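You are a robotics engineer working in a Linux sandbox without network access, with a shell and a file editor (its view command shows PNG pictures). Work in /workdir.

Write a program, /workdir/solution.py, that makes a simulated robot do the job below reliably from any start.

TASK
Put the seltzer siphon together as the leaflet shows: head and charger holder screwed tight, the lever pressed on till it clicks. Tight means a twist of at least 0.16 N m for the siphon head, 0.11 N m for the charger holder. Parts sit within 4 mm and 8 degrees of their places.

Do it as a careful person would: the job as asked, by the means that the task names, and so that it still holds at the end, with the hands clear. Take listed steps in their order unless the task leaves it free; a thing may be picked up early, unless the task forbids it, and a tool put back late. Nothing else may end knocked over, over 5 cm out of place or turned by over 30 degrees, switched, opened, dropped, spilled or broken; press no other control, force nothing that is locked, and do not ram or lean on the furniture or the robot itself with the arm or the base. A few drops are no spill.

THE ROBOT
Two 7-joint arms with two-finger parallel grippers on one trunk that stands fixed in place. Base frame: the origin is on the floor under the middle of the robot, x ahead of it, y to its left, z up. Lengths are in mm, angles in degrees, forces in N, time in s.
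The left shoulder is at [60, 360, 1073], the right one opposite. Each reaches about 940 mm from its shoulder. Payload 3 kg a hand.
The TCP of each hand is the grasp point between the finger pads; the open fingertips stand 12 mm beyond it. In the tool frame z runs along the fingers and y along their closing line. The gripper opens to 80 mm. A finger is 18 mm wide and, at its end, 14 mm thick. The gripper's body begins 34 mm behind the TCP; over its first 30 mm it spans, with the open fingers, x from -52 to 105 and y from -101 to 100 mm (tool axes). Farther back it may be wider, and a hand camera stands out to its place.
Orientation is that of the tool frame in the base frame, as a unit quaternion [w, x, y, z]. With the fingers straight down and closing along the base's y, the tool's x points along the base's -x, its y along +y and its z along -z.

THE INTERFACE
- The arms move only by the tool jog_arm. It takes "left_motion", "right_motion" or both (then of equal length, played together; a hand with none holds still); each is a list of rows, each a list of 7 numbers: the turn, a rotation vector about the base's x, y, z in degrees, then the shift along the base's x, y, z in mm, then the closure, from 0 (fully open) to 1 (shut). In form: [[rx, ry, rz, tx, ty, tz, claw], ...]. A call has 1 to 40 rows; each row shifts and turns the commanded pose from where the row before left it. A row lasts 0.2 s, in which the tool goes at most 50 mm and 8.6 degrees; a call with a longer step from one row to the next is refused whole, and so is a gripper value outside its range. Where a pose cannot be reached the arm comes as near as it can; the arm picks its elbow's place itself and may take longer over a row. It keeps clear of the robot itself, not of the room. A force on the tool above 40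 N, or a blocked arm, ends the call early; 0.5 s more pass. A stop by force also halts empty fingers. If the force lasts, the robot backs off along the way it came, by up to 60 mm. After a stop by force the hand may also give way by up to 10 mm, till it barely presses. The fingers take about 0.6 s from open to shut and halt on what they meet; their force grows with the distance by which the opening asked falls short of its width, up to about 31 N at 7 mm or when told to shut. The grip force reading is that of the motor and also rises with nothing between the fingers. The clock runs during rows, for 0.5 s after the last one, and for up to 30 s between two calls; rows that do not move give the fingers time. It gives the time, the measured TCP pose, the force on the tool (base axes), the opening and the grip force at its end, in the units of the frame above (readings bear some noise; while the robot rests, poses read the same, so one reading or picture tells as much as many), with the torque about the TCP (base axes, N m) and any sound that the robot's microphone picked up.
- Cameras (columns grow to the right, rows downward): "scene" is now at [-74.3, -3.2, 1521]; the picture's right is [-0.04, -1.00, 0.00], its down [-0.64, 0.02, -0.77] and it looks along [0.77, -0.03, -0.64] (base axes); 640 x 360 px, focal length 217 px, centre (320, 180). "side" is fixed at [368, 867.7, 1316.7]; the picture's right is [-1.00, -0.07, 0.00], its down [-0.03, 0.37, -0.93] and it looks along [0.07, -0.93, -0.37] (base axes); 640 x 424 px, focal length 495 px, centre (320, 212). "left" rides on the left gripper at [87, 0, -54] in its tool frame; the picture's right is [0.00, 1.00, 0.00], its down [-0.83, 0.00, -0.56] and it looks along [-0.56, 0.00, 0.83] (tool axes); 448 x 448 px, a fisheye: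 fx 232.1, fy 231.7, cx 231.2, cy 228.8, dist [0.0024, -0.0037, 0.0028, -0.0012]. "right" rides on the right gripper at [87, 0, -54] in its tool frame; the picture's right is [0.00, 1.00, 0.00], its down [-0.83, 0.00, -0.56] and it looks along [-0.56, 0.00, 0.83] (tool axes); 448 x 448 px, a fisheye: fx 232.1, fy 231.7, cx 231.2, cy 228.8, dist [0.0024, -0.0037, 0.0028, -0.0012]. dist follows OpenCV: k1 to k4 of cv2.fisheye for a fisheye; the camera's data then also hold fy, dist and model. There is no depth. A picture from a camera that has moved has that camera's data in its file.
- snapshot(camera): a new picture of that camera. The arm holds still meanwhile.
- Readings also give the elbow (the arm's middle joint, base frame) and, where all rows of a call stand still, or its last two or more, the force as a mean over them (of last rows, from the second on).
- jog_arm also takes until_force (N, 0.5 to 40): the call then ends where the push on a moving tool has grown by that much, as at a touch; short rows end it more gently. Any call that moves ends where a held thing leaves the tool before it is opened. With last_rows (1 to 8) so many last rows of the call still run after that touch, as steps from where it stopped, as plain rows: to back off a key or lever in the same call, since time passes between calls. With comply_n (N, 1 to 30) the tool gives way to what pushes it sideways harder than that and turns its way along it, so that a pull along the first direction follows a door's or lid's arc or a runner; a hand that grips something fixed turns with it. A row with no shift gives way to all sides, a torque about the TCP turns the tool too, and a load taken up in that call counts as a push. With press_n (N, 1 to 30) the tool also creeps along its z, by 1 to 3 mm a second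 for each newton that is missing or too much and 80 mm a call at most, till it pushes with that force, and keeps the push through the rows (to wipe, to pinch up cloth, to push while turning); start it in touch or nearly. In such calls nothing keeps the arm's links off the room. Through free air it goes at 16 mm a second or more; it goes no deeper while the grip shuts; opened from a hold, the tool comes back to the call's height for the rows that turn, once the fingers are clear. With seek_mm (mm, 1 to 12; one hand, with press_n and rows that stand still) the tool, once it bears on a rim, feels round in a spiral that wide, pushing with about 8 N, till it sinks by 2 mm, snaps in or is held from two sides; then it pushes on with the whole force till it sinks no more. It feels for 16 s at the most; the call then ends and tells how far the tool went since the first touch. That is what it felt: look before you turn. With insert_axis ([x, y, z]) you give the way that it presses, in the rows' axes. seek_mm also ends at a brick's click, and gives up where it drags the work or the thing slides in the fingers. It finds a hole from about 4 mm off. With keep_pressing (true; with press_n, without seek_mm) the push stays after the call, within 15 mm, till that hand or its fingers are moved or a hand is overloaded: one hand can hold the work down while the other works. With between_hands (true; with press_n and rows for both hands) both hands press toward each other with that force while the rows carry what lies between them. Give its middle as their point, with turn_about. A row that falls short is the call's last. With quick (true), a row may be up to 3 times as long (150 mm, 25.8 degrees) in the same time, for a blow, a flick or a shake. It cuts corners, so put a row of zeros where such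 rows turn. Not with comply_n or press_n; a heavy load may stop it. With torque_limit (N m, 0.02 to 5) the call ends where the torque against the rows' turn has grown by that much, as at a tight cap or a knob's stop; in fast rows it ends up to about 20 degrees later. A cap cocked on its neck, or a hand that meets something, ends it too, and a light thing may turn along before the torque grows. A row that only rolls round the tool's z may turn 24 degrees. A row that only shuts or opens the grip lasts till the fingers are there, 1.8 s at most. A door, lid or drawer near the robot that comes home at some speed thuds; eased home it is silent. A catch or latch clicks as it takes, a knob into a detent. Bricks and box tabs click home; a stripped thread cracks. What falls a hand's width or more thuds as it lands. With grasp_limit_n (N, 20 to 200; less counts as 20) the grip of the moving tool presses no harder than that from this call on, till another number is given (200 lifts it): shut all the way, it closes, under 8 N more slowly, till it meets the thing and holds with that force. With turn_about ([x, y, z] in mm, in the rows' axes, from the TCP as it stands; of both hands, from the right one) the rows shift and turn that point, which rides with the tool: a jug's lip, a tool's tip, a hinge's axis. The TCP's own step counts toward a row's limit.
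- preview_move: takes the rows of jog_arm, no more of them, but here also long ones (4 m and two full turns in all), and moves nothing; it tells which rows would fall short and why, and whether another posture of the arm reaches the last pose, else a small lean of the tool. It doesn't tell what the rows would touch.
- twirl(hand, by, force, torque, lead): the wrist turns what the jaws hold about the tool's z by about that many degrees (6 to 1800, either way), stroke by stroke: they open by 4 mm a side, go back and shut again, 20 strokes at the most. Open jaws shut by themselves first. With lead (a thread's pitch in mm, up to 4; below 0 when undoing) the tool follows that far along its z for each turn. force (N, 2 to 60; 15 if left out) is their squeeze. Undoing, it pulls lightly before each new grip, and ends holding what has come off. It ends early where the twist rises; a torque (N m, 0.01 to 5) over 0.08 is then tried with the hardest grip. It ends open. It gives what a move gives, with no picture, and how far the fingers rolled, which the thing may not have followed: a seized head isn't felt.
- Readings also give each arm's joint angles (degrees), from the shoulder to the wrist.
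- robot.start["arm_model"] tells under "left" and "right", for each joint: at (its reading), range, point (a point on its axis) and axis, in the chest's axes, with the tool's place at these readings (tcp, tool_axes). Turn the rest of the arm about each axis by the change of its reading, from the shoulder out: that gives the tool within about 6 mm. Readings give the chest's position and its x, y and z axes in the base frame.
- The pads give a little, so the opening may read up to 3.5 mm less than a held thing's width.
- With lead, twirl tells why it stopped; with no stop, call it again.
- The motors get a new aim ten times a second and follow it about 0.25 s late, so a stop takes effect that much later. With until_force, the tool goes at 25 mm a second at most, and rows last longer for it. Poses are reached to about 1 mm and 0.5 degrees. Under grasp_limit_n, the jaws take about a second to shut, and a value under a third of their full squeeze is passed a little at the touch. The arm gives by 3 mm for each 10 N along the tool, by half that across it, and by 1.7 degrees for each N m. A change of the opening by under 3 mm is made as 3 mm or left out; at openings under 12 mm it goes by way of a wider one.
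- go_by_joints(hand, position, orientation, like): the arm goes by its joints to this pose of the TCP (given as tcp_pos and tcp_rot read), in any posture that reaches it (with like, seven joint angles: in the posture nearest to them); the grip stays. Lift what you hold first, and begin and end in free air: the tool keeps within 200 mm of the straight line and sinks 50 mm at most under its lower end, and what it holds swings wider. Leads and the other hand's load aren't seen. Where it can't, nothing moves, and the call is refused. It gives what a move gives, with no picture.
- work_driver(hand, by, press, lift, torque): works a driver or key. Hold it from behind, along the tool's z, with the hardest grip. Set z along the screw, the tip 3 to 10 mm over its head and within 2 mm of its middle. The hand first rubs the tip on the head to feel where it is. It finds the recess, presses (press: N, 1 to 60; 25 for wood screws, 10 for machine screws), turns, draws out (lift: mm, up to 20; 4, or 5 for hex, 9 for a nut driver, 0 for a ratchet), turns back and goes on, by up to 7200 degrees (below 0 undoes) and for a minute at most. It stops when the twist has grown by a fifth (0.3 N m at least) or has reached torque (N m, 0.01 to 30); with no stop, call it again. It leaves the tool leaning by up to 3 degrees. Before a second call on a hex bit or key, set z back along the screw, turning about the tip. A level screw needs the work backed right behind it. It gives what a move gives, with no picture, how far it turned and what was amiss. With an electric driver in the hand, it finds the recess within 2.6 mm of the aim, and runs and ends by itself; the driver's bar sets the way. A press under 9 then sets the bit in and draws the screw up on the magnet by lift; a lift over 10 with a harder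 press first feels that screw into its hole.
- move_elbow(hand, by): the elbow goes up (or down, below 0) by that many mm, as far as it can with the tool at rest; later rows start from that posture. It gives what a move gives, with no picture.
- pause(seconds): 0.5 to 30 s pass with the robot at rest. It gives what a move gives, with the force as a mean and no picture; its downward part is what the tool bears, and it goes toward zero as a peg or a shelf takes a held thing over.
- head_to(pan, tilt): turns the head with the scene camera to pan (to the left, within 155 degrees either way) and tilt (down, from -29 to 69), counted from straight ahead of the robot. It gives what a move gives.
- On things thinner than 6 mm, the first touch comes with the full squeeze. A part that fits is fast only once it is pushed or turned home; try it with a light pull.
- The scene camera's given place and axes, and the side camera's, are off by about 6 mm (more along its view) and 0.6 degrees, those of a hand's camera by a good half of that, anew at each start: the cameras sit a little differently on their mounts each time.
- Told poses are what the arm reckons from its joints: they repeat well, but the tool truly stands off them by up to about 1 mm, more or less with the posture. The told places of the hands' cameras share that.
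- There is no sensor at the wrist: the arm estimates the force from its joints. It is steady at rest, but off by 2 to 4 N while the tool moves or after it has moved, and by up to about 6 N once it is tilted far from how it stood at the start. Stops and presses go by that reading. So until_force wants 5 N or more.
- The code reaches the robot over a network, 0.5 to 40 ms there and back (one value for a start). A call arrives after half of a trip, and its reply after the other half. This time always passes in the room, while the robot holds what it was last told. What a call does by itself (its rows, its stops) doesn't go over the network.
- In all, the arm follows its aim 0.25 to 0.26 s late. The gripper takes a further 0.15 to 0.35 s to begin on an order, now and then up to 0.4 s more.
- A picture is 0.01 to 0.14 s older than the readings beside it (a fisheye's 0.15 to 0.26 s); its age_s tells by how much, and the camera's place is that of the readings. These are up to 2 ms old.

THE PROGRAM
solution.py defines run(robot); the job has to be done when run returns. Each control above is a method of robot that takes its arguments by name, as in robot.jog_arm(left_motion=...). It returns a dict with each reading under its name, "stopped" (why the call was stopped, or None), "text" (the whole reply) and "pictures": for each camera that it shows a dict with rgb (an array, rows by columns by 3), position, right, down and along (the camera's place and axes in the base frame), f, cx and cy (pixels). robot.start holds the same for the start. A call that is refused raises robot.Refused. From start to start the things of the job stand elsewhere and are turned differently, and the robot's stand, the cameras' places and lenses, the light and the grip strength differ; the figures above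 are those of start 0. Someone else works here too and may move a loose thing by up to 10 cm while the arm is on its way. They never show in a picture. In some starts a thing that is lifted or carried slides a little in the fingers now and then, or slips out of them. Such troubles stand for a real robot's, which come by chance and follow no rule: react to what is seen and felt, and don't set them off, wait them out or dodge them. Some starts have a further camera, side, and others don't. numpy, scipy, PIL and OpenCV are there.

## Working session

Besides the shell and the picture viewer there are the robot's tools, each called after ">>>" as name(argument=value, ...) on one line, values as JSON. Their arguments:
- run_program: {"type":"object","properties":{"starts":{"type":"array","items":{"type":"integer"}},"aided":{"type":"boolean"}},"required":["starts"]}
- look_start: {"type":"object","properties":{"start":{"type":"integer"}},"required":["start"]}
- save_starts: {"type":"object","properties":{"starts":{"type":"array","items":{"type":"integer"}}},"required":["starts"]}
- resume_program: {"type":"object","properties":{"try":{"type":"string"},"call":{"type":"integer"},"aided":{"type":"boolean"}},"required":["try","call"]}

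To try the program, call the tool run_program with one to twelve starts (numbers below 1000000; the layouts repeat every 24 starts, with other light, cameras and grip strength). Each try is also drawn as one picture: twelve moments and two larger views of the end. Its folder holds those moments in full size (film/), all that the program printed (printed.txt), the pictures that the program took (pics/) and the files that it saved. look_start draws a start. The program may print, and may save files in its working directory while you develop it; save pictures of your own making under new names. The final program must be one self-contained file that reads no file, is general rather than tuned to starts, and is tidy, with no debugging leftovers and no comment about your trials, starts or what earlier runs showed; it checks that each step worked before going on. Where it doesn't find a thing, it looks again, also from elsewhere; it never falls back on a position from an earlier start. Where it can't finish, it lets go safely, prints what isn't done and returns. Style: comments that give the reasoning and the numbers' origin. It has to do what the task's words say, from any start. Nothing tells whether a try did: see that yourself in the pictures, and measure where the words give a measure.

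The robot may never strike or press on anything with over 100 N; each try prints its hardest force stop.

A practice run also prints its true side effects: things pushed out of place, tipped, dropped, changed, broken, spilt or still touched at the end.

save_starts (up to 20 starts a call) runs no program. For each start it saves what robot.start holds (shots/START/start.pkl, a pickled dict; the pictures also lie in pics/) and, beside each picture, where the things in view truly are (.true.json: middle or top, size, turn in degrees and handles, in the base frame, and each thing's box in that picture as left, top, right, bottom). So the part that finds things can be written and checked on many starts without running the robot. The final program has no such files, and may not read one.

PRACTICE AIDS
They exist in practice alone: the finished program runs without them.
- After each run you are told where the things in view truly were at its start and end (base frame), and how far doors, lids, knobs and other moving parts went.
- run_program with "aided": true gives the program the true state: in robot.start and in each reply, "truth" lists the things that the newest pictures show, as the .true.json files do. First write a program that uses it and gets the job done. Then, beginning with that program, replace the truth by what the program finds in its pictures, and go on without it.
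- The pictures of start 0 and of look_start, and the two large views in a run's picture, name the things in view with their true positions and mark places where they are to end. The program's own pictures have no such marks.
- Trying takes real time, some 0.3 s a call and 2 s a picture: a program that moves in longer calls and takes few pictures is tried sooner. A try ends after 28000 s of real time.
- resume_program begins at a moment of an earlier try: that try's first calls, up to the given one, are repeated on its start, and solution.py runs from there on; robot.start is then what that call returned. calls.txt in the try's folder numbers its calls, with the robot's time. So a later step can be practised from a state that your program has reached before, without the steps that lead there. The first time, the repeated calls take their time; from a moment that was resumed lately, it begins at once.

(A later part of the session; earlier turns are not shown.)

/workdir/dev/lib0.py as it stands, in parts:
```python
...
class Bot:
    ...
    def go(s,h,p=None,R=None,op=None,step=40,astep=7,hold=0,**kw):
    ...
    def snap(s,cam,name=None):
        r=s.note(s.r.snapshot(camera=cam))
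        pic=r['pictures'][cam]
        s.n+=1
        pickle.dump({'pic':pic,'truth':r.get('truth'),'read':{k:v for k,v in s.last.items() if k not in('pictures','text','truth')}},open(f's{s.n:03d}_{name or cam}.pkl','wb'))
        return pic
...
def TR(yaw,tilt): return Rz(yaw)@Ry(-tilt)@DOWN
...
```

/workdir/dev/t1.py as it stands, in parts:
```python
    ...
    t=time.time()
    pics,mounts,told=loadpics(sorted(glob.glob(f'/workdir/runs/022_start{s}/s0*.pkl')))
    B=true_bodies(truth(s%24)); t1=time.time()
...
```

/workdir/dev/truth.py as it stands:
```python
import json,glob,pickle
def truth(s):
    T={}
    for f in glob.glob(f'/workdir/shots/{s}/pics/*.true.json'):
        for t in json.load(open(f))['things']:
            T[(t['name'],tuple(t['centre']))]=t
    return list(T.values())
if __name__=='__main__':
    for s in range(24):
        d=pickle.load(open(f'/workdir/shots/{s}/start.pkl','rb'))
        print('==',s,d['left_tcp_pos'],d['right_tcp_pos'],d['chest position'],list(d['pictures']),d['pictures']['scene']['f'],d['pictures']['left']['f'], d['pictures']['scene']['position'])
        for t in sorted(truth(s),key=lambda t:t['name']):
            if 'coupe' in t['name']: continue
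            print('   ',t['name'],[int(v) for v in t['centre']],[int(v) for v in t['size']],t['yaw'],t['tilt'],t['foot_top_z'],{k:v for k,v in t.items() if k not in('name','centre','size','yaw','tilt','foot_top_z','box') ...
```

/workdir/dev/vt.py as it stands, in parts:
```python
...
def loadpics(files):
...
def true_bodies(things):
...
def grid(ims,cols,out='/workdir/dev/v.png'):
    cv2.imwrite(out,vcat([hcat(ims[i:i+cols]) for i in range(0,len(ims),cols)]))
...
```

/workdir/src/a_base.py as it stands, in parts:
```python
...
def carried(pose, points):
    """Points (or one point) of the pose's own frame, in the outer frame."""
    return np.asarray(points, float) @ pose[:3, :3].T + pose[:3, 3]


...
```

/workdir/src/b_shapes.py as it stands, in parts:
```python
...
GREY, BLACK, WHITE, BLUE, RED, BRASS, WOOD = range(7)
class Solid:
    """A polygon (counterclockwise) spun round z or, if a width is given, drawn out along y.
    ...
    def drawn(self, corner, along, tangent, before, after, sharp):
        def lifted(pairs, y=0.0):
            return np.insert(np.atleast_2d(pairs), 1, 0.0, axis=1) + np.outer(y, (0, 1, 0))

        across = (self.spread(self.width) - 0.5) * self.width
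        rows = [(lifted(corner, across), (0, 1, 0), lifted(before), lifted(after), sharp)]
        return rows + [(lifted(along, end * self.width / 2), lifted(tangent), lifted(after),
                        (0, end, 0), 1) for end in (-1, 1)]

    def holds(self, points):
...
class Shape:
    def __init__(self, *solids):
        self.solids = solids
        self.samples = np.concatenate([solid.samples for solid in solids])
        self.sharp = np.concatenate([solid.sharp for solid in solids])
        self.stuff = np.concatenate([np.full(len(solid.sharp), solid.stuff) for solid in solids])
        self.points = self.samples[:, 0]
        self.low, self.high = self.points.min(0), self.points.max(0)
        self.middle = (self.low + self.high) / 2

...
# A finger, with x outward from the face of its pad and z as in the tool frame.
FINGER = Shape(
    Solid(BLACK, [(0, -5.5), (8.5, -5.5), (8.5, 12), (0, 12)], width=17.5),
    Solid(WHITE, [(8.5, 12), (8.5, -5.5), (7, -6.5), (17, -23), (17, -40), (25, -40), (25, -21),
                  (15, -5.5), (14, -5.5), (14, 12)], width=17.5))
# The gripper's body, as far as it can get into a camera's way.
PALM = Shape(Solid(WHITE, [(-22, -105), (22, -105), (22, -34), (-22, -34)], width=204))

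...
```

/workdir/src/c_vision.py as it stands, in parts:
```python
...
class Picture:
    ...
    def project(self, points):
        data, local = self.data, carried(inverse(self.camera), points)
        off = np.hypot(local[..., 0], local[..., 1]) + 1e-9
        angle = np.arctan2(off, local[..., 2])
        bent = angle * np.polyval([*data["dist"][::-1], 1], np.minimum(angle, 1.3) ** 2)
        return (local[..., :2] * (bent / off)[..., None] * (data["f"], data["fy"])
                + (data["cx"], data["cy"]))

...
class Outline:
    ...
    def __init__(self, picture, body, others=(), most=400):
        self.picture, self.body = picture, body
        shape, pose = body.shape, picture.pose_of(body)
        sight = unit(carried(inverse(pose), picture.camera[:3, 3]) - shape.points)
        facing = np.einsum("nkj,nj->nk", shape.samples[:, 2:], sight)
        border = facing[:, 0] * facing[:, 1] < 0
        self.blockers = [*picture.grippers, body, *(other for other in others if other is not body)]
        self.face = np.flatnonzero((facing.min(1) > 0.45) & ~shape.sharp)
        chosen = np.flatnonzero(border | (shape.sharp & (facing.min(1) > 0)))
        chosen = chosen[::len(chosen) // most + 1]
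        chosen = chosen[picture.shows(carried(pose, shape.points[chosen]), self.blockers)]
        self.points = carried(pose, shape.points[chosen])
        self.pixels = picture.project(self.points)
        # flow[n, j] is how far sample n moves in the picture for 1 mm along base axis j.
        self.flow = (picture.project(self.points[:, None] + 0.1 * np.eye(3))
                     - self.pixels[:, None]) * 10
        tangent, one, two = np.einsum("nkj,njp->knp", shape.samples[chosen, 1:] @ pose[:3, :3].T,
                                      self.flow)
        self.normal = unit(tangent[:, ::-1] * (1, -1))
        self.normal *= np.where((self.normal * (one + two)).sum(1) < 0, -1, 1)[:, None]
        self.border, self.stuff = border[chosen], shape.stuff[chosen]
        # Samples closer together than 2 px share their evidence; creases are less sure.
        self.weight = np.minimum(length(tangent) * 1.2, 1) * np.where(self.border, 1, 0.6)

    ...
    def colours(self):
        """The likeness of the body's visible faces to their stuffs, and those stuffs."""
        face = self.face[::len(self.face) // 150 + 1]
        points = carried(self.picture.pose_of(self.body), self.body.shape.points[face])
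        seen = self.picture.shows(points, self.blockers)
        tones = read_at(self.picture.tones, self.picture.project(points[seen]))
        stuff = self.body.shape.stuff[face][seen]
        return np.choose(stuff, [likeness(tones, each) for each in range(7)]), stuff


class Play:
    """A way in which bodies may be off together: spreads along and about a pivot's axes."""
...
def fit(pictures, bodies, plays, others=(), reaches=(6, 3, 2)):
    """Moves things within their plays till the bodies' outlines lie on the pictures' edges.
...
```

View /workdir/dev/v.png

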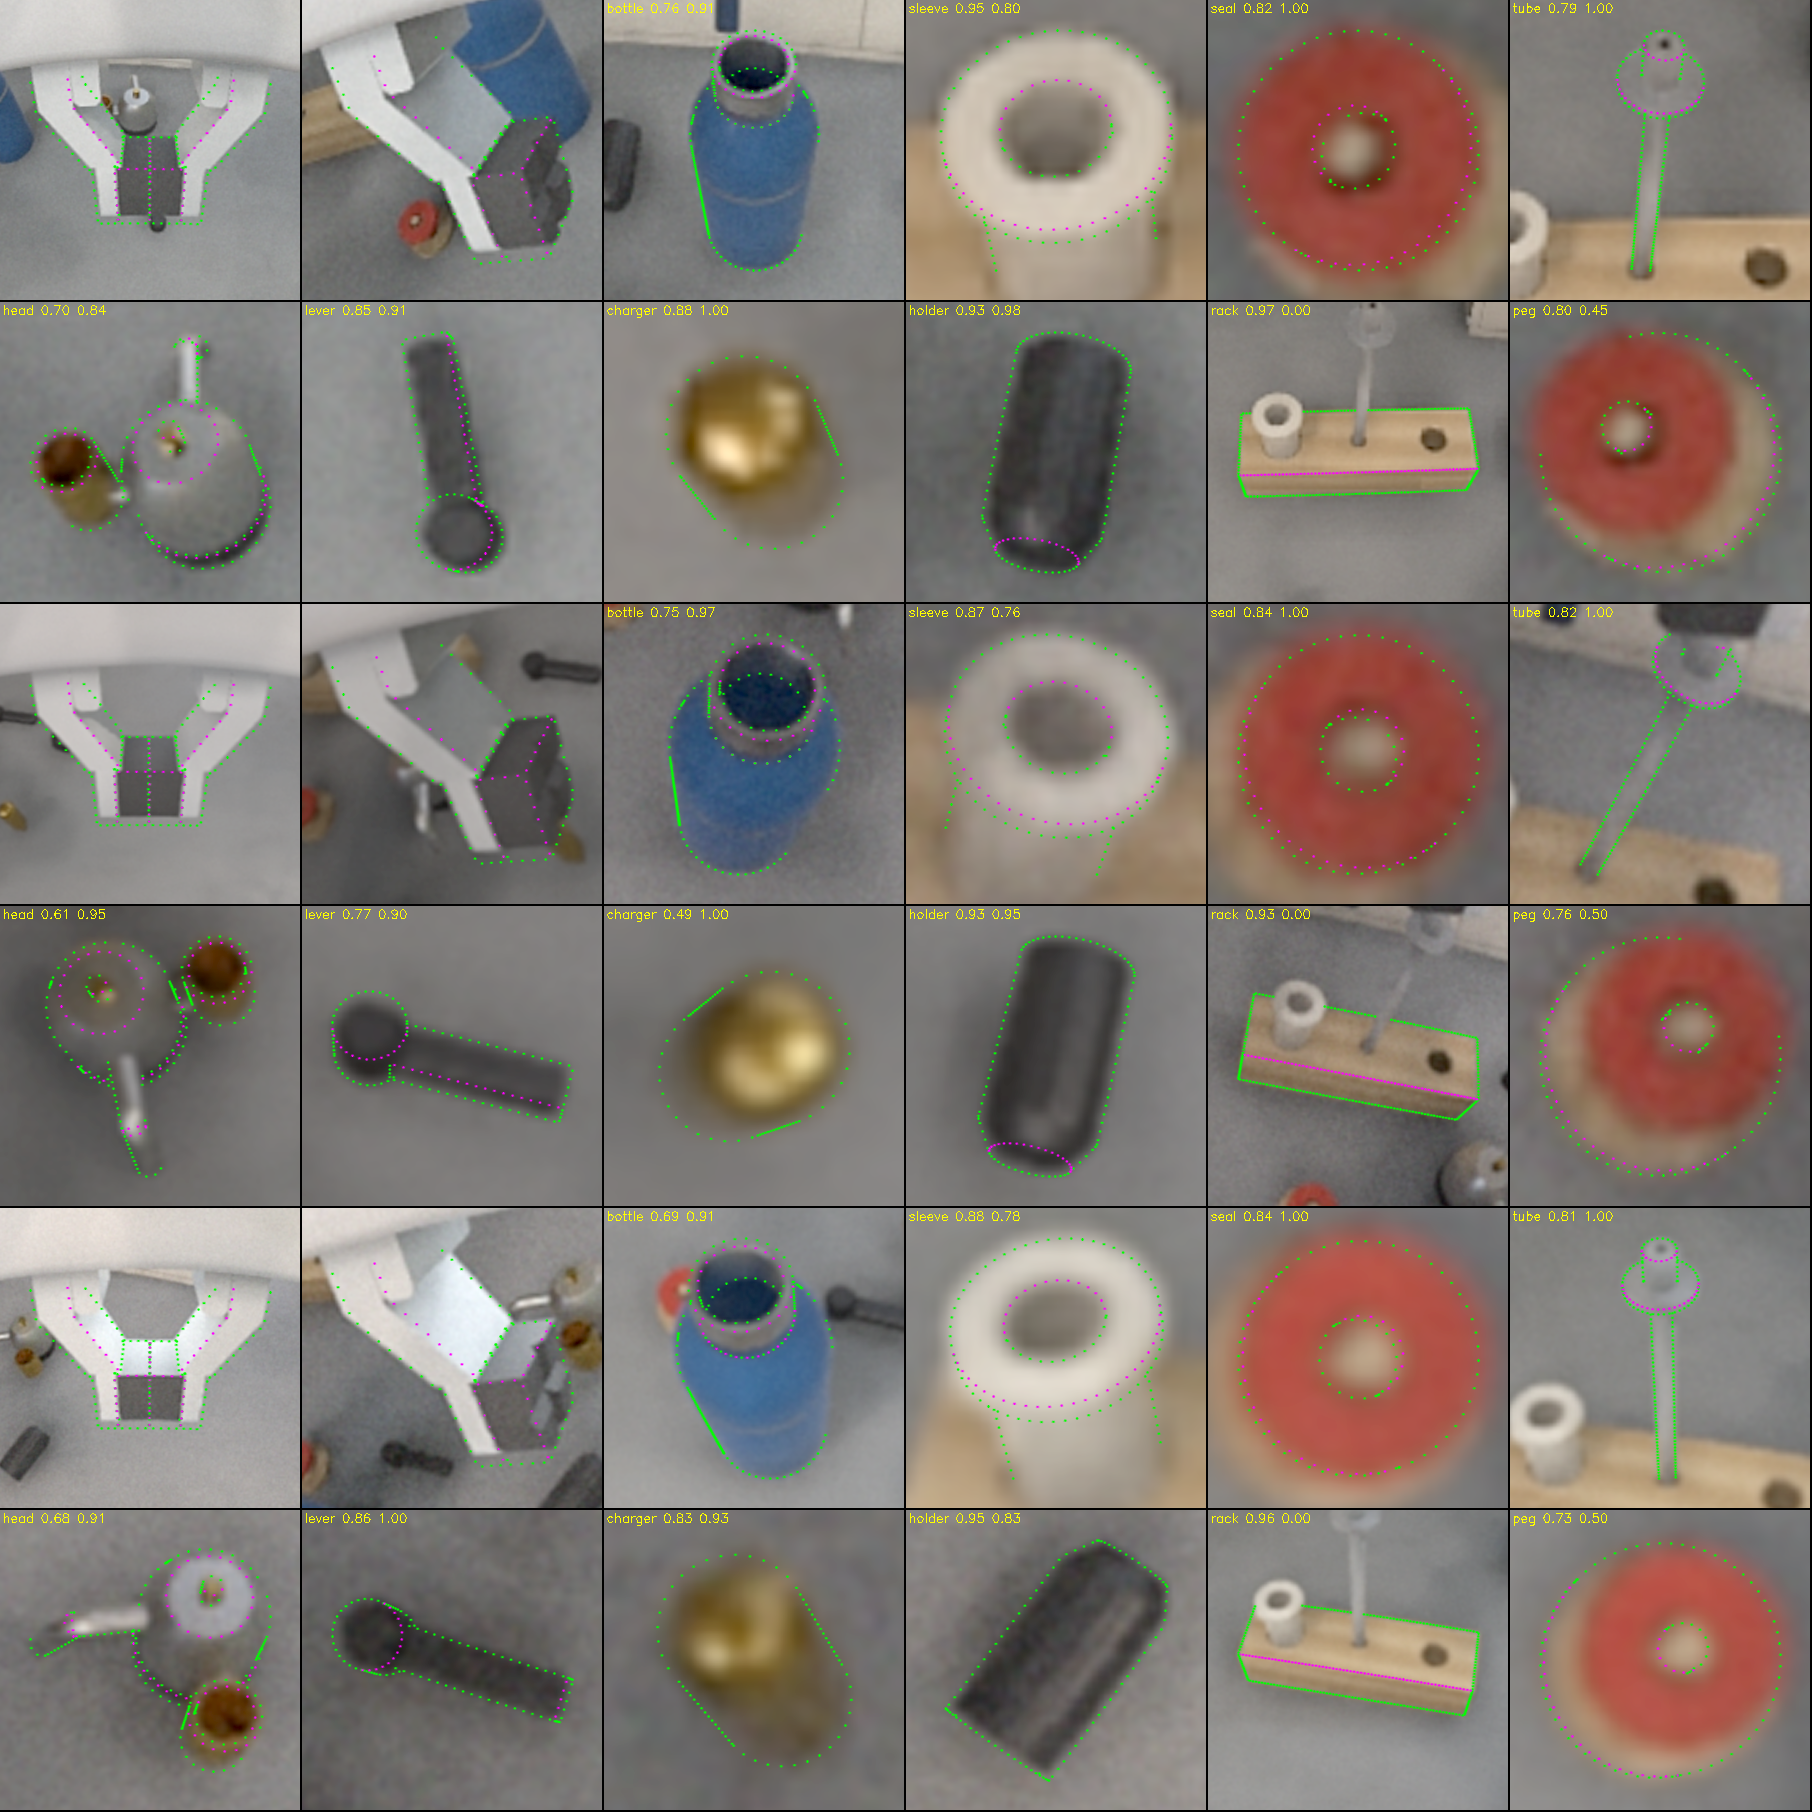

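```bash
cd /workdir && python3 - <<'E'
import re
f='src/b_shapes.py'; s=open(f).read()
s=s.replace("""        rows = [(lifted(corner, across), (0, 1, 0), lifted(before), lifted(after), sharp)]
""","""        rows = [(lifted(corner, across), (0, 1, 0), lifted(before), lifted(after), sharp)]
        rows += [(lifted(point, across[1::2]), (0, 1, 0), lifted(after), lifted(after), 0)
                 for point in along[1::2]]
""")
s=s.replace("""        self.samples = np.concatenate([solid.samples for solid in solids])
        self.sharp = np.concatenate([solid.sharp for solid in solids])
        self.stuff = np.concatenate([np.full(len(solid.sharp), solid.stuff) for solid in solids])
""","""        counts = [len(solid.sharp) for solid in solids]
        mixed = np.random.default_rng(0).permutation(sum(counts))  # any first few are then fair
        self.samples = np.concatenate([solid.samples for solid in solids])[mixed]
        self.sharp = np.concatenate([solid.sharp for solid in solids])[mixed]
        self.stuff = np.repeat([solid.stuff for solid in solids], counts)[mixed]
""")
open(f,'w').write(s)
f='src/c_vision.py'; s=open(f).read()
s=s.replace("""(facing.min(1) > 0)))
        chosen = chosen[::len(chosen) // most + 1]
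""","""(facing.min(1) > 0)))[:most]
""")
s=s.replace("face = self.face[::len(self.face) // 150 + 1]","face = self.face[:150]")
open(f,'w').write(s)
E
cat > dev/t2.py <<'E'
from vt import *
ims=[];S=22
for s in (24,33):
    pics,mounts,told=loadpics(sorted(glob.glob(f'/workdir/runs/022_start{s}/s0*.pkl')))
    B=true_bodies(truth(s%24))
    use=[B[k] for k in('bottle','seal','charger','holder','sleeve')]
    plays=[Play([m],[3,3,3,1,1,1]) for m in mounts.values()]+[Play([p.tools[p.hand]],[.4,.4,.4,.03,.03,.03]) for p in pics]
    fit(pics,use,plays,B.values(),reaches=(8,4,2))
    P=pics[0 if s==24 else 2]
    y=np.arange(-10,30,1/S); z=np.arange(-36,15,1/S)
    X=np.stack(np.broadcast_arrays(8.75,y[None],z[:,None]),-1)
    uv=P.project(carried(P.tools[P.hand].pose,X)).astype(np.float32)
    im=cv2.remap(P.data['rgb'][:,:,::-1].copy(),uv,None,cv2.INTER_CUBIC); im=(255*(im/255.)**.7).astype(np.uint8)
    for a in range(-10,30,5):
        for b in range(-35,15,5):
            c=(int((a+10)*S),int((b+36)*S)); cv2.drawMarker(im,c,(0,200,0),0,7); cv2.putText(im,f'{a},{b}',(c[0]+3,c[1]-3),0,.33,(0,0,255))
    ims.append(im)
grid(ims,2)
E
cd dev && python3 t2.py
```

```text
(no output)
```

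View /workdir/dev/v.png

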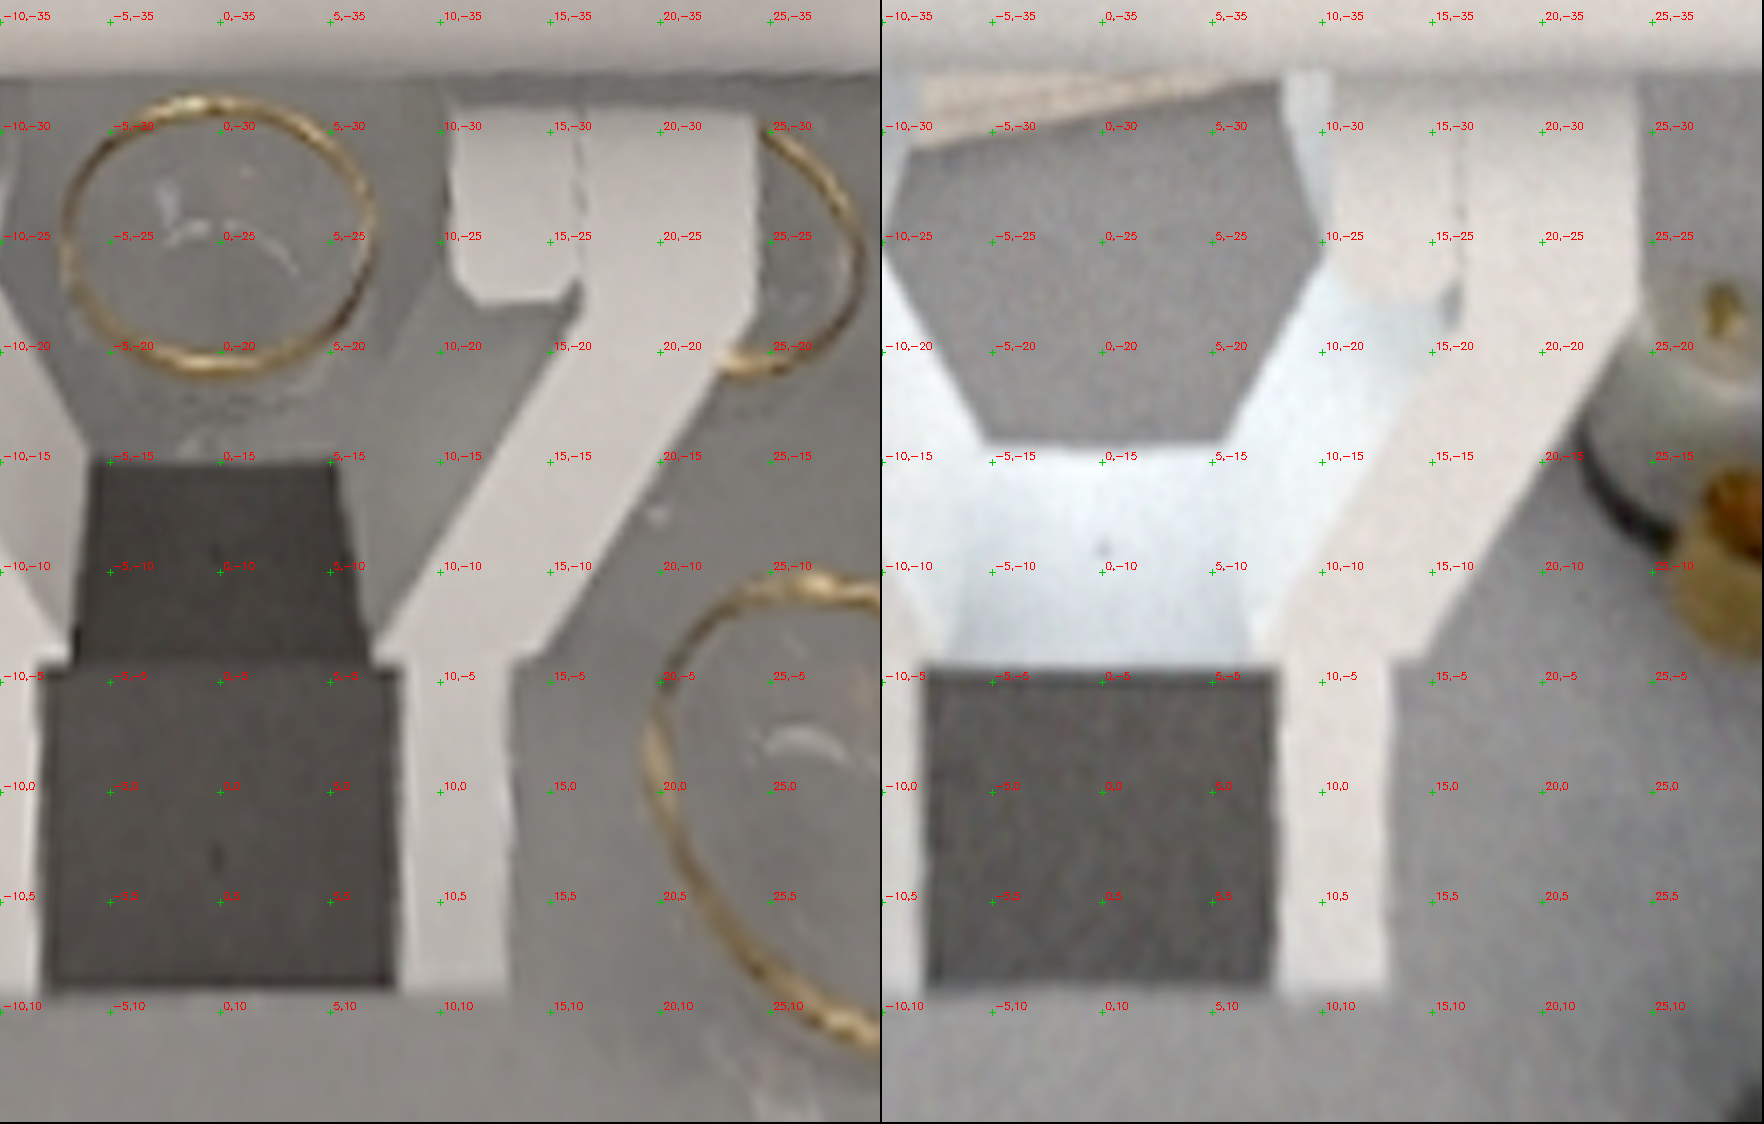

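```bash
cd /workdir && python3 - <<'E'
f='src/b_shapes.py'; s=open(f).read()
a=s.index('FINGER = Shape('); b=s.index("# The gripper's body")
s=s[:a]+'''FINGER = Shape(
    Solid(BLACK, [(0, -3), (8.1, -3), (8.1, 11.9), (0, 11.9)], width=18),
    Solid(WHITE, [(8.1, 11.9), (8.1, -3), (6.5, -3.5), (16.4, -19), (16.4, -40), (24.3, -40),
                  (24.3, -19), (14.5, -3.3), (13.1, -3.3), (13.1, 11.9)], width=18))
'''+s[b:]
s=s.replace("[(-22, -105), (22, -105), (22, -34), (-22, -34)]","[(-22, -105), (22, -105), (22, -33), (-22, -33)]")
open(f,'w').write(s)
E
cat > dev/e17.py <<'E'
def run(robot):
    b=Bot(robot)
    b.go('right',[690,-330,1050],TR(0,0))
    for h,s,pts in (('left',1,[(690,150,0,0),(690,150,75,80),(690,150,-100,80),(720,-10,-25,0)]),('right',-1,[(690,-330,0,0),(690,-330,-75,80),(690,-330,100,80),(760,-170,15,0)])):
        for x,y,yaw,op in pts:
            b.go(h,[x,y,1050],TR(yaw,0),op=op,hold=3,astep=8.4); b.snap(h,h)
        b.go(h,[600,300*s,1080],TR(0,0))
E
cat dev/lib0.py dev/e17.py > solution.py
```

```text
(no output)
```

>>> run_program(starts=[48,49,50,51,53,56,57,59,60,65,67,69])

```text
start 48: the program ran to its end; ended at 33 s after 19 calls; force stops 0; side effects: none; picture: runs/023_start48/film.png
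truly, at the start (base frame, mm): siphon body middle [806.0, -127.0, 819.0], turned 88.0 degrees; neck sleeve middle [830.0, 164.0, 779.0], turned -88.0 degrees; red seal middle [717.0, -38.0, 752.0], turned -102.0 degrees; riser tube middle [831.0, 109.0, 825.0], turned -88.0 degrees; soda charger middle [701.0, 162.0, 762.0], turned -98.0 degrees; siphon head middle [845.0, -272.0, 762.0], turned 6.0 degrees; siphon lever middle [708.0, -307.0, 738.0], turned -167.0 degrees; charger holder middle [841.0, -33.0, 746.0], turned 176.0 degrees; gold-rimmed coupe middle [685.0, 400.0, 774.0], turned -90.0 degrees; gold-rimmed coupe middle [785.0, 305.0, 774.0], turned -90.0 degrees; drying peg middle [717.0, -38.0, 743.0], turned -102.0 degrees; drying block middle [831.0, 109.0, 750.0], turned -88.0 degrees; gold-rimmed coupe middle [785.0, 400.0, 774.0], turned -90.0 degrees
truly, at the end (base frame, mm): siphon body middle [806.0, -127.0, 819.0], turned 88.0 degrees; neck sleeve middle [830.0, 164.0, 779.0], turned -88.0 degrees; red seal middle [717.0, -38.0, 752.0], turned -102.0 degrees; riser tube middle [831.0, 109.0, 825.0], turned -88.0 degrees; soda charger middle [701.0, 162.0, 762.0], turned -98.0 degrees; siphon head middle [845.0, -272.0, 762.0], turned 6.0 degrees; siphon lever middle [708.0, -307.0, 738.0], turned -167.0 degrees; charger holder middle [841.0, -33.0, 746.0], turned 176.0 degrees; gold-rimmed coupe middle [685.0, 400.0, 774.0], turned -90.0 degrees; gold-rimmed coupe middle [785.0, 305.0, 774.0], turned -90.0 degrees; gold-rimmed coupe middle [785.0, 400.0, 774.0], turned -90.0 degrees; gold-rimmed coupe middle [685.0, 495.0, 774.0], turned -90.0 degrees; gold-rimmed coupe middle [785.0, 495.0, 774.0], turned -90.0 degrees; gold-rimmed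 coupe middle [885.0, 400.0, 774.0], turned -90.0 degrees; drying block middle [831.0, 109.0, 750.0], turned -88.0 degrees; drying peg middle [717.0, -38.0, 743.0], turned -102.0 degrees

start 49: the program ran to its end; ended at 34 s after 19 calls; force stops 0; side effects: none; picture: runs/023_start49/film.png
truly, at the start (base frame, mm): siphon body middle [680.0, 179.0, 819.0], turned -62.0 degrees; neck sleeve middle [824.0, 193.0, 779.0], turned -81.0 degrees; red seal middle [607.0, 28.0, 752.0], turned -105.0 degrees; riser tube middle [832.0, 139.0, 825.0], turned -81.0 degrees; soda charger middle [782.0, -88.0, 762.0], turned -5.0 degrees; siphon head middle [728.0, -274.0, 762.0], turned 157.0 degrees; siphon lever middle [875.0, -193.0, 738.0], turned -82.0 degrees; charger holder middle [777.0, -379.0, 746.0], turned -56.0 degrees; gold-rimmed coupe middle [635.0, 450.0, 774.0], turned -90.0 degrees; gold-rimmed coupe middle [735.0, 355.0, 774.0], turned -90.0 degrees; gold-rimmed coupe middle [735.0, 450.0, 774.0], turned -90.0 degrees; gold-rimmed coupe middle [635.0, 545.0, 774.0], turned -90.0 degrees; drying peg middle [607.0, 28.0, 743.0], turned -105.0 degrees
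truly, at the end (base frame, mm): siphon body middle [680.0, 179.0, 819.0], turned -62.0 degrees; neck sleeve middle [824.0, 193.0, 779.0], turned -81.0 degrees; red seal middle [607.0, 28.0, 752.0], turned -105.0 degrees; riser tube middle [832.0, 139.0, 825.0], turned -81.0 degrees; soda charger middle [782.0, -88.0, 762.0], turned -5.0 degrees; siphon head middle [728.0, -274.0, 762.0], turned 157.0 degrees; siphon lever middle [875.0, -193.0, 738.0], turned -82.0 degrees; charger holder middle [777.0, -379.0, 746.0], turned -56.0 degrees; gold-rimmed coupe middle [735.0, 355.0, 774.0], turned -90.0 degrees; gold-rimmed coupe middle [635.0, 450.0, 774.0], turned -90.0 degrees; gold-rimmed coupe middle [735.0, 450.0, 774.0], turned -90.0 degrees; gold-rimmed coupe middle [635.0, 545.0, 774.0], turned -90.0 degrees; gold-rimmed coupe middle [835.0, 450.0, 774.0], turned -90.0 degrees; gold-rimmed coupe middle [735.0, 545.0, 774.0], turned -90.0 degrees; drying block middle [832.0, 139.0, 750.0], turned -81.0 degrees; drying peg middle [607.0, 28.0, 743.0], turned -105.0 degrees

start 50: the program ran to its end; ended at 33 s after 19 calls; force stops 0; side effects: none; picture: runs/023_start50/film.png
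truly, at the start (base frame, mm): siphon body middle [597.0, -19.0, 819.0], turned -67.0 degrees; neck sleeve middle [845.0, 64.0, 779.0], turned -102.0 degrees; red seal middle [726.0, 55.0, 752.0], turned -76.0 degrees; riser tube middle [835.0, 9.0, 825.0], turned -102.0 degrees; soda charger middle [676.0, -171.0, 762.0], turned -17.0 degrees; siphon head middle [724.0, -83.0, 762.0], turned -166.0 degrees; siphon lever middle [817.0, -146.0, 738.0], turned 74.0 degrees; charger holder middle [788.0, -219.0, 746.0], turned 162.0 degrees; gold-rimmed coupe middle [635.0, 400.0, 774.0], turned -90.0 degrees; gold-rimmed coupe middle [735.0, 305.0, 774.0], turned -90.0 degrees
truly, at the end (base frame, mm): siphon body middle [597.0, -19.0, 819.0], turned -67.0 degrees; neck sleeve middle [845.0, 64.0, 779.0], turned -102.0 degrees; red seal middle [726.0, 55.0, 752.0], turned -76.0 degrees; riser tube middle [835.0, 9.0, 825.0], turned -102.0 degrees; soda charger middle [676.0, -171.0, 762.0], turned -17.0 degrees; siphon head middle [724.0, -83.0, 762.0], turned -166.0 degrees; siphon lever middle [817.0, -146.0, 738.0], turned 74.0 degrees; charger holder middle [788.0, -219.0, 746.0], turned 162.0 degrees; gold-rimmed coupe middle [635.0, 400.0, 774.0], turned -90.0 degrees; gold-rimmed coupe middle [735.0, 305.0, 774.0], turned -90.0 degrees; gold-rimmed coupe middle [735.0, 400.0, 774.0], turned -90.0 degrees; gold-rimmed coupe middle [635.0, 495.0, 774.0], turned -90.0 degrees; gold-rimmed coupe middle [735.0, 495.0, 774.0], turned -90.0 degrees; gold-rimmed coupe middle [835.0, 400.0, 774.0], turned -90.0 degrees; gold-rimmed coupe middle [835.0, 495.0, 774.0], turned -90.0 degrees; drying peg middle [726.0, 55.0, 743.0], turned -76.0 degrees

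start 51: the program ran to its end; ended at 33 s after 19 calls; force stops 0; side effects: none; picture: runs/023_start51/film.png
truly, at the start (base frame, mm): siphon body middle [609.0, 140.0, 819.0], turned 47.0 degrees; neck sleeve middle [815.0, 179.0, 779.0], turned -112.0 degrees; red seal middle [632.0, -2.0, 752.0], turned -83.0 degrees; riser tube middle [796.0, 127.0, 825.0], turned -112.0 degrees; soda charger middle [880.0, -133.0, 762.0], turned 17.0 degrees; siphon head middle [718.0, -53.0, 762.0], turned 93.0 degrees; siphon lever middle [752.0, -198.0, 738.0], turned 179.0 degrees; charger holder middle [747.0, -333.0, 746.0], turned -111.0 degrees; drying peg middle [632.0, -2.0, 743.0], turned -83.0 degrees; gold-rimmed coupe middle [735.0, 355.0, 774.0], turned -90.0 degrees
truly, at the end (base frame, mm): siphon body middle [609.0, 140.0, 819.0], turned 47.0 degrees; neck sleeve middle [815.0, 179.0, 779.0], turned -112.0 degrees; red seal middle [632.0, -2.0, 752.0], turned -83.0 degrees; riser tube middle [796.0, 127.0, 825.0], turned -112.0 degrees; soda charger middle [880.0, -133.0, 762.0], turned 17.0 degrees; siphon head middle [718.0, -53.0, 762.0], turned 93.0 degrees; siphon lever middle [752.0, -198.0, 738.0], turned 179.0 degrees; charger holder middle [747.0, -333.0, 746.0], turned -111.0 degrees; gold-rimmed coupe middle [735.0, 355.0, 774.0], turned -90.0 degrees; gold-rimmed coupe middle [635.0, 450.0, 774.0], turned -90.0 degrees; gold-rimmed coupe middle [735.0, 450.0, 774.0], turned -90.0 degrees; gold-rimmed coupe middle [635.0, 545.0, 774.0], turned -90.0 degrees; gold-rimmed coupe middle [835.0, 450.0, 774.0], turned -90.0 degrees; gold-rimmed coupe middle [735.0, 545.0, 774.0], turned -90.0 degrees; drying block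 middle [795.0, 128.0, 750.0], turned -112.0 degrees

start 53: the program ran to its end; ended at 33 s after 19 calls; force stops 0; side effects: none; picture: runs/023_start53/film.png
truly, at the start (base frame, mm): siphon body middle [765.0, -4.0, 819.0], turned -49.0 degrees; neck sleeve middle [766.0, 212.0, 779.0], turned -67.0 degrees; red seal middle [662.0, 47.0, 752.0], turned -117.0 degrees; riser tube middle [788.0, 162.0, 825.0], turned -67.0 degrees; soda charger middle [823.0, -91.0, 762.0], turned -166.0 degrees; siphon head middle [651.0, -91.0, 762.0], turned -178.0 degrees; siphon lever middle [687.0, 147.0, 738.0], turned -61.0 degrees; charger holder middle [765.0, -147.0, 746.0], turned -75.0 degrees; gold-rimmed coupe middle [735.0, 405.0, 774.0], turned -90.0 degrees; gold-rimmed coupe middle [635.0, 500.0, 774.0], turned -90.0 degrees; gold-rimmed coupe middle [735.0, 500.0, 774.0], turned -90.0 degrees; gold-rimmed coupe middle [635.0, 595.0, 774.0], turned -90.0 degrees; gold-rimmed coupe middle [835.0, 500.0, 774.0], turned -90.0 degrees; gold-rimmed coupe middle [735.0, 595.0, 774.0], turned -90.0 degrees; drying block middle [788.0, 162.0, 750.0], turned -67.0 degrees
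truly, at the end (base frame, mm): siphon body middle [765.0, -4.0, 819.0], turned -49.0 degrees; neck sleeve middle [766.0, 212.0, 779.0], turned -67.0 degrees; red seal middle [662.0, 47.0, 752.0], turned -117.0 degrees; riser tube middle [788.0, 162.0, 825.0], turned -67.0 degrees; soda charger middle [823.0, -91.0, 762.0], turned -166.0 degrees; siphon head middle [651.0, -91.0, 762.0], turned -178.0 degrees; siphon lever middle [687.0, 147.0, 738.0], turned -61.0 degrees; charger holder middle [765.0, -147.0, 746.0], turned -75.0 degrees; gold-rimmed coupe middle [735.0, 405.0, 774.0], turned -90.0 degrees; gold-rimmed coupe middle [635.0, 500.0, 774.0], turned -90.0 degrees; gold-rimmed coupe middle [735.0, 500.0, 774.0], turned -90.0 degrees; drying block middle [788.0, 162.0, 750.0], turned -67.0 degrees; dark shelf ring middle [660.0, -550.0, 747.0], turned -90.0 degrees; gold-rimmed coupe middle [635.0, 595.0, 774.0], turned -90.0 degrees; drying peg middle [662.0, 47.0, 743.0], turned -117.0 degrees; shelf rest middle [660.0, -550.0, 736.0], turned -90.0 degrees

start 56: the program ran to its end; ended at 34 s after 19 calls; force stops 0; side effects: none; picture: runs/023_start56/film.png
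truly, at the start (base frame, mm): siphon body middle [649.0, -304.0, 819.0], turned 19.0 degrees; neck sleeve middle [768.0, 67.0, 779.0], turned -67.0 degrees; red seal middle [682.0, 49.0, 752.0], turned -84.0 degrees; riser tube middle [790.0, 17.0, 825.0], turned -67.0 degrees; soda charger middle [828.0, 151.0, 762.0], turned -146.0 degrees; siphon head middle [796.0, -277.0, 762.0], turned 94.0 degrees; siphon lever middle [685.0, -161.0, 738.0], turned 66.0 degrees; charger holder middle [776.0, -113.0, 746.0], turned 11.0 degrees; gold-rimmed coupe middle [735.0, 355.0, 774.0], turned -90.0 degrees; drying peg middle [682.0, 49.0, 743.0], turned -84.0 degrees; gold-rimmed coupe middle [635.0, 450.0, 774.0], turned -90.0 degrees; gold-rimmed coupe middle [735.0, 450.0, 774.0], turned -90.0 degrees
truly, at the end (base frame, mm): siphon body middle [649.0, -304.0, 819.0], turned 19.0 degrees; neck sleeve middle [768.0, 67.0, 779.0], turned -67.0 degrees; red seal middle [682.0, 49.0, 752.0], turned -84.0 degrees; riser tube middle [790.0, 17.0, 825.0], turned -67.0 degrees; soda charger middle [828.0, 151.0, 762.0], turned -146.0 degrees; siphon head middle [796.0, -277.0, 762.0], turned 94.0 degrees; siphon lever middle [685.0, -161.0, 738.0], turned 66.0 degrees; charger holder middle [776.0, -113.0, 746.0], turned 11.0 degrees; gold-rimmed coupe middle [735.0, 355.0, 774.0], turned -90.0 degrees; gold-rimmed coupe middle [635.0, 450.0, 774.0], turned -90.0 degrees; gold-rimmed coupe middle [735.0, 450.0, 774.0], turned -90.0 degrees; gold-rimmed coupe middle [635.0, 545.0, 774.0], turned -90.0 degrees; gold-rimmed coupe middle [835.0, 450.0, 774.0], turned -90.0 degrees; gold-rimmed coupe middle [735.0, 545.0, 774.0], turned -90.0 degrees; drying peg middle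 [682.0, 49.0, 743.0], turned -84.0 degrees

start 57: the program ran to its end; ended at 33 s after 19 calls; force stops 0; side effects: none; picture: runs/023_start57/film.png
truly, at the start (base frame, mm): siphon body middle [613.0, 20.0, 819.0], turned 87.0 degrees; neck sleeve middle [884.0, 193.0, 779.0], turned -100.0 degrees; red seal middle [685.0, 71.0, 752.0], turned -87.0 degrees; riser tube middle [875.0, 139.0, 825.0], turned -100.0 degrees; soda charger middle [735.0, -68.0, 762.0], turned -179.0 degrees; siphon head middle [765.0, -149.0, 762.0], turned 96.0 degrees; siphon lever middle [681.0, -40.0, 738.0], turned 75.0 degrees; charger holder middle [646.0, -170.0, 746.0], turned -37.0 degrees; drying peg middle [685.0, 71.0, 743.0], turned -87.0 degrees; gold-rimmed coupe middle [735.0, 355.0, 774.0], turned -90.0 degrees; gold-rimmed coupe middle [635.0, 450.0, 774.0], turned -90.0 degrees; gold-rimmed coupe middle [735.0, 450.0, 774.0], turned -90.0 degrees
truly, at the end (base frame, mm): siphon body middle [613.0, 20.0, 819.0], turned 87.0 degrees; neck sleeve middle [884.0, 193.0, 779.0], turned -100.0 degrees; red seal middle [685.0, 71.0, 752.0], turned -87.0 degrees; riser tube middle [875.0, 139.0, 825.0], turned -100.0 degrees; soda charger middle [735.0, -68.0, 762.0], turned -179.0 degrees; siphon head middle [765.0, -149.0, 762.0], turned 96.0 degrees; siphon lever middle [681.0, -40.0, 738.0], turned 75.0 degrees; charger holder middle [646.0, -170.0, 746.0], turned -37.0 degrees; gold-rimmed coupe middle [735.0, 355.0, 774.0], turned -90.0 degrees; gold-rimmed coupe middle [635.0, 450.0, 774.0], turned -90.0 degrees; gold-rimmed coupe middle [735.0, 450.0, 774.0], turned -90.0 degrees; gold-rimmed coupe middle [635.0, 545.0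, 774.0], turned -90.0 degrees; gold-rimmed coupe middle [835.0, 450.0, 774.0], turned -90.0 degrees; gold-rimmed coupe middle [735.0, 545.0, 774.0], turned -90.0 degrees; drying peg middle [685.0, 71.0, 743.0], turned -87.0 degrees

start 59: the program ran to its end; ended at 34 s after 19 calls; force stops 0; side effects: none; picture: runs/023_start59/film.png
truly, at the start (base frame, mm): siphon body middle [773.0, -188.0, 819.0], turned -16.0 degrees; neck sleeve middle [771.0, 63.0, 779.0], turned -87.0 degrees; red seal middle [631.0, -161.0, 752.0], turned -117.0 degrees; riser tube middle [774.0, 8.0, 825.0], turned -87.0 degrees; soda charger middle [830.0, -270.0, 762.0], turned -20.0 degrees; siphon head middle [708.0, -463.0, 762.0], turned -144.0 degrees; siphon lever middle [630.0, -330.0, 738.0], turned -164.0 degrees; charger holder middle [725.0, -305.0, 746.0], turned 148.0 degrees
truly, at the end (base frame, mm): siphon body middle [773.0, -188.0, 819.0], turned -16.0 degrees; neck sleeve middle [771.0, 63.0, 779.0], turned -87.0 degrees; red seal middle [631.0, -161.0, 752.0], turned -117.0 degrees; riser tube middle [774.0, 8.0, 825.0], turned -87.0 degrees; soda charger middle [830.0, -270.0, 762.0], turned -20.0 degrees; siphon head middle [708.0, -463.0, 762.0], turned -144.0 degrees; siphon lever middle [630.0, -330.0, 738.0], turned -164.0 degrees; charger holder middle [725.0, -305.0, 746.0], turned 148.0 degrees; gold-rimmed coupe middle [635.0, 350.0, 774.0], turned -90.0 degrees; gold-rimmed coupe middle [735.0, 255.0, 774.0], turned -90.0 degrees; gold-rimmed coupe middle [735.0, 350.0, 774.0], turned -90.0 degrees; gold-rimmed coupe middle [635.0, 445.0, 774.0], turned -90.0 degrees; gold-rimmed coupe middle [735.0, 445.0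, 774.0], turned -90.0 degrees; drying peg middle [631.0, -161.0, 743.0], turned -117.0 degrees; gold-rimmed coupe middle [835.0, 350.0, 774.0], turned -90.0 degrees; gold-rimmed coupe middle [835.0, 445.0, 774.0], turned -90.0 degrees

start 60: the program ran to its end; ended at 33 s after 19 calls; force stops 0; side effects: none; picture: runs/023_start60/film.png
truly, at the start (base frame, mm): siphon body middle [633.0, -67.0, 819.0], turned 149.0 degrees; neck sleeve middle [844.0, 221.0, 779.0], turned -69.0 degrees; red seal middle [765.0, 150.0, 752.0], turned -111.0 degrees; riser tube middle [864.0, 170.0, 825.0], turned -69.0 degrees; soda charger middle [612.0, 60.0, 762.0], turned 4.0 degrees; siphon head middle [747.0, -118.0, 762.0], turned -6.0 degrees; siphon lever middle [649.0, -197.0, 738.0], turned -134.0 degrees; charger holder middle [794.0, -255.0, 746.0], turned 88.0 degrees; drying peg middle [765.0, 150.0, 743.0], turned -111.0 degrees; gold-rimmed coupe middle [735.0, 455.0, 774.0], turned -90.0 degrees; drying block middle [864.0, 170.0, 750.0], turned -69.0 degrees
truly, at the end (base frame, mm): siphon body middle [633.0, -67.0, 819.0], turned 149.0 degrees; neck sleeve middle [844.0, 221.0, 779.0], turned -69.0 degrees; red seal middle [765.0, 150.0, 752.0], turned -111.0 degrees; riser tube middle [864.0, 170.0, 825.0], turned -69.0 degrees; soda charger middle [612.0, 60.0, 762.0], turned 4.0 degrees; siphon head middle [747.0, -118.0, 762.0], turned -6.0 degrees; siphon lever middle [649.0, -197.0, 738.0], turned -134.0 degrees; charger holder middle [794.0, -255.0, 746.0], turned 88.0 degrees; gold-rimmed coupe middle [735.0, 455.0, 774.0], turned -90.0 degrees; dark shelf ring middle [660.0, -500.0, 747.0], turned -90.0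 degrees; gold-rimmed coupe middle [635.0, 550.0, 774.0], turned -90.0 degrees; shelf rest middle [660.0, -500.0, 736.0], turned -90.0 degrees; drying peg middle [765.0, 150.0, 743.0], turned -111.0 degrees; gold-rimmed coupe middle [735.0, 550.0, 774.0], turned -90.0 degrees; drying block middle [864.0, 170.0, 750.0], turned -69.0 degrees

start 65: the program ran to its end; ended at 34 s after 19 calls; force stops 0; side effects: none; picture: runs/023_start65/film.png
truly, at the start (base frame, mm): siphon body middle [721.0, -7.0, 819.0], turned -86.0 degrees; neck sleeve middle [825.0, -32.0, 779.0], turned -87.0 degrees; red seal middle [672.0, -161.0, 752.0], turned -73.0 degrees; riser tube middle [828.0, -87.0, 825.0], turned -87.0 degrees; soda charger middle [806.0, 62.0, 762.0], turned 103.0 degrees; siphon head middle [800.0, -602.0, 762.0], turned -127.0 degrees; siphon lever middle [766.0, -170.0, 738.0], turned -83.0 degrees; charger holder middle [752.0, -266.0, 746.0], turned -102.0 degrees; gold-rimmed coupe middle [635.0, 250.0, 774.0], turned -90.0 degrees; gold-rimmed coupe middle [635.0, 345.0, 774.0], turned -90.0 degrees; gold-rimmed coupe middle [735.0, 155.0, 774.0], turned -90.0 degrees; gold-rimmed coupe middle [735.0, 250.0, 774.0], turned -90.0 degrees; gold-rimmed coupe middle [735.0, 345.0, 774.0], turned -90.0 degrees; gold-rimmed coupe middle [835.0, 250.0, 774.0], turned -90.0 degrees
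truly, at the end (base frame, mm): siphon body middle [721.0, -7.0, 819.0], turned -86.0 degrees; neck sleeve middle [825.0, -32.0, 779.0], turned -87.0 degrees; red seal middle [672.0, -161.0, 752.0], turned -73.0 degrees; riser tube middle [828.0, -87.0, 825.0], turned -87.0 degrees; soda charger middle [806.0, 62.0, 762.0], turned 103.0 degrees; siphon head middle [800.0, -602.0, 762.0], turned -127.0 degrees; siphon lever middle [766.0, -170.0, 738.0], turned -83.0 degrees; charger holder middle [752.0, -266.0, 746.0], turned -102.0 degrees; gold-rimmed coupe middle [635.0, 345.0, 774.0], turned -90.0 degrees; gold-rimmed coupe middle [635.0, 250.0, 774.0], turned -90.0 degrees; gold-rimmed coupe middle [735.0, 345.0, 774.0], turned -90.0 degrees; gold-rimmed coupe middle [735.0, 250.0, 774.0], turned -90.0 degrees; gold-rimmed coupe middle [735.0, 155.0, 774.0], turned -90.0 degrees; drying peg middle [672.0, -161.0, 743.0], turned -73.0 degrees; gold-rimmed coupe middle [835.0, 345.0, 774.0], turned -90.0 degrees; gold-rimmed coupe middle [835.0, 250.0, 774.0], turned -90.0 degrees

start 67: the program ran to its end; ended at 34 s after 19 calls; force stops 0; side effects: none; picture: runs/023_start67/film.png
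truly, at the start (base frame, mm): siphon body middle [766.0, -73.0, 819.0], turned -71.0 degrees; neck sleeve middle [825.0, 164.0, 779.0], turned -95.0 degrees; red seal middle [683.0, 36.0, 752.0], turned -65.0 degrees; riser tube middle [821.0, 109.0, 825.0], turned -95.0 degrees; soda charger middle [756.0, 0.0, 762.0], turned -44.0 degrees; siphon head middle [783.0, -221.0, 762.0], turned -50.0 degrees; siphon lever middle [586.0, -20.0, 738.0], turned -65.0 degrees; charger holder middle [877.0, -224.0, 746.0], turned -104.0 degrees; drying peg middle [683.0, 36.0, 743.0], turned -65.0 degrees
truly, at the end (base frame, mm): siphon body middle [766.0, -73.0, 819.0], turned -71.0 degrees; neck sleeve middle [825.0, 164.0, 779.0], turned -95.0 degrees; red seal middle [683.0, 36.0, 752.0], turned -65.0 degrees; riser tube middle [821.0, 109.0, 825.0], turned -95.0 degrees; soda charger middle [756.0, 0.0, 762.0], turned -44.0 degrees; siphon head middle [783.0, -221.0, 762.0], turned -50.0 degrees; siphon lever middle [586.0, -20.0, 738.0], turned -65.0 degrees; charger holder middle [877.0, -224.0, 746.0], turned -104.0 degrees; gold-rimmed coupe middle [735.0, 455.0, 774.0], turned -90.0 degrees; dark shelf ring middle [660.0, -500.0, 747.0], turned -90.0 degrees; gold-rimmed coupe middle [635.0, 550.0, 774.0], turned -90.0 degrees; shelf rest middle [660.0, -500.0, 736.0], turned -90.0 degrees; gold-rimmed coupe middle [735.0, 550.0, 774.0], turned -90.0 degrees; drying peg middle [683.0, 36.0, 743.0], turned -65.0 degrees; drying block middle [820.0, 109.0, 750.0], turned -95.0 degrees

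start 69: the program ran to its end; ended at 34 s after 19 calls; force stops 0; side effects: none; picture: runs/023_start69/film.png
truly, at the start (base frame, mm): siphon body middle [742.0, -104.0, 819.0], turned -11.0 degrees; neck sleeve middle [766.0, 318.0, 779.0], turned -90.0 degrees; red seal middle [692.0, 142.0, 752.0], turned -107.0 degrees; riser tube middle [766.0, 263.0, 825.0], turned -90.0 degrees; soda charger middle [628.0, -56.0, 762.0], turned -16.0 degrees; siphon head middle [655.0, 38.0, 762.0], turned -125.0 degrees; siphon lever middle [822.0, 54.0, 738.0], turned 28.0 degrees; charger holder middle [798.0, -212.0, 746.0], turned 145.0 degrees; drying peg middle [692.0, 142.0, 743.0], turned -107.0 degrees
truly, at the end (base frame, mm): siphon body middle [742.0, -104.0, 819.0], turned -11.0 degrees; neck sleeve middle [766.0, 318.0, 779.0], turned -90.0 degrees; red seal middle [692.0, 142.0, 752.0], turned -107.0 degrees; riser tube middle [766.0, 263.0, 825.0], turned -90.0 degrees; soda charger middle [628.0, -56.0, 762.0], turned -16.0 degrees; siphon head middle [655.0, 38.0, 762.0], turned -125.0 degrees; siphon lever middle [822.0, 54.0, 738.0], turned 28.0 degrees; charger holder middle [798.0, -212.0, 746.0], turned 145.0 degrees; gold-rimmed coupe middle [735.0, 455.0, 774.0], turned -90.0 degrees; drying block middle [766.0, 263.0, 750.0], turned -90.0 degrees; drying peg middle [692.0, 142.0, 743.0], turned -107.0 degrees; dark shelf ring middle [660.0, -500.0, 747.0], turned -90.0 degrees; gold-rimmed coupe middle [635.0, 550.0, 774.0], turned -90.0 degrees; shelf rest middle [660.0, -500.0, 736.0], turned -90.0 degrees; gold-rimmed coupe middle [735.0, 550.0, 774.0], turned -90.0 degrees
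```

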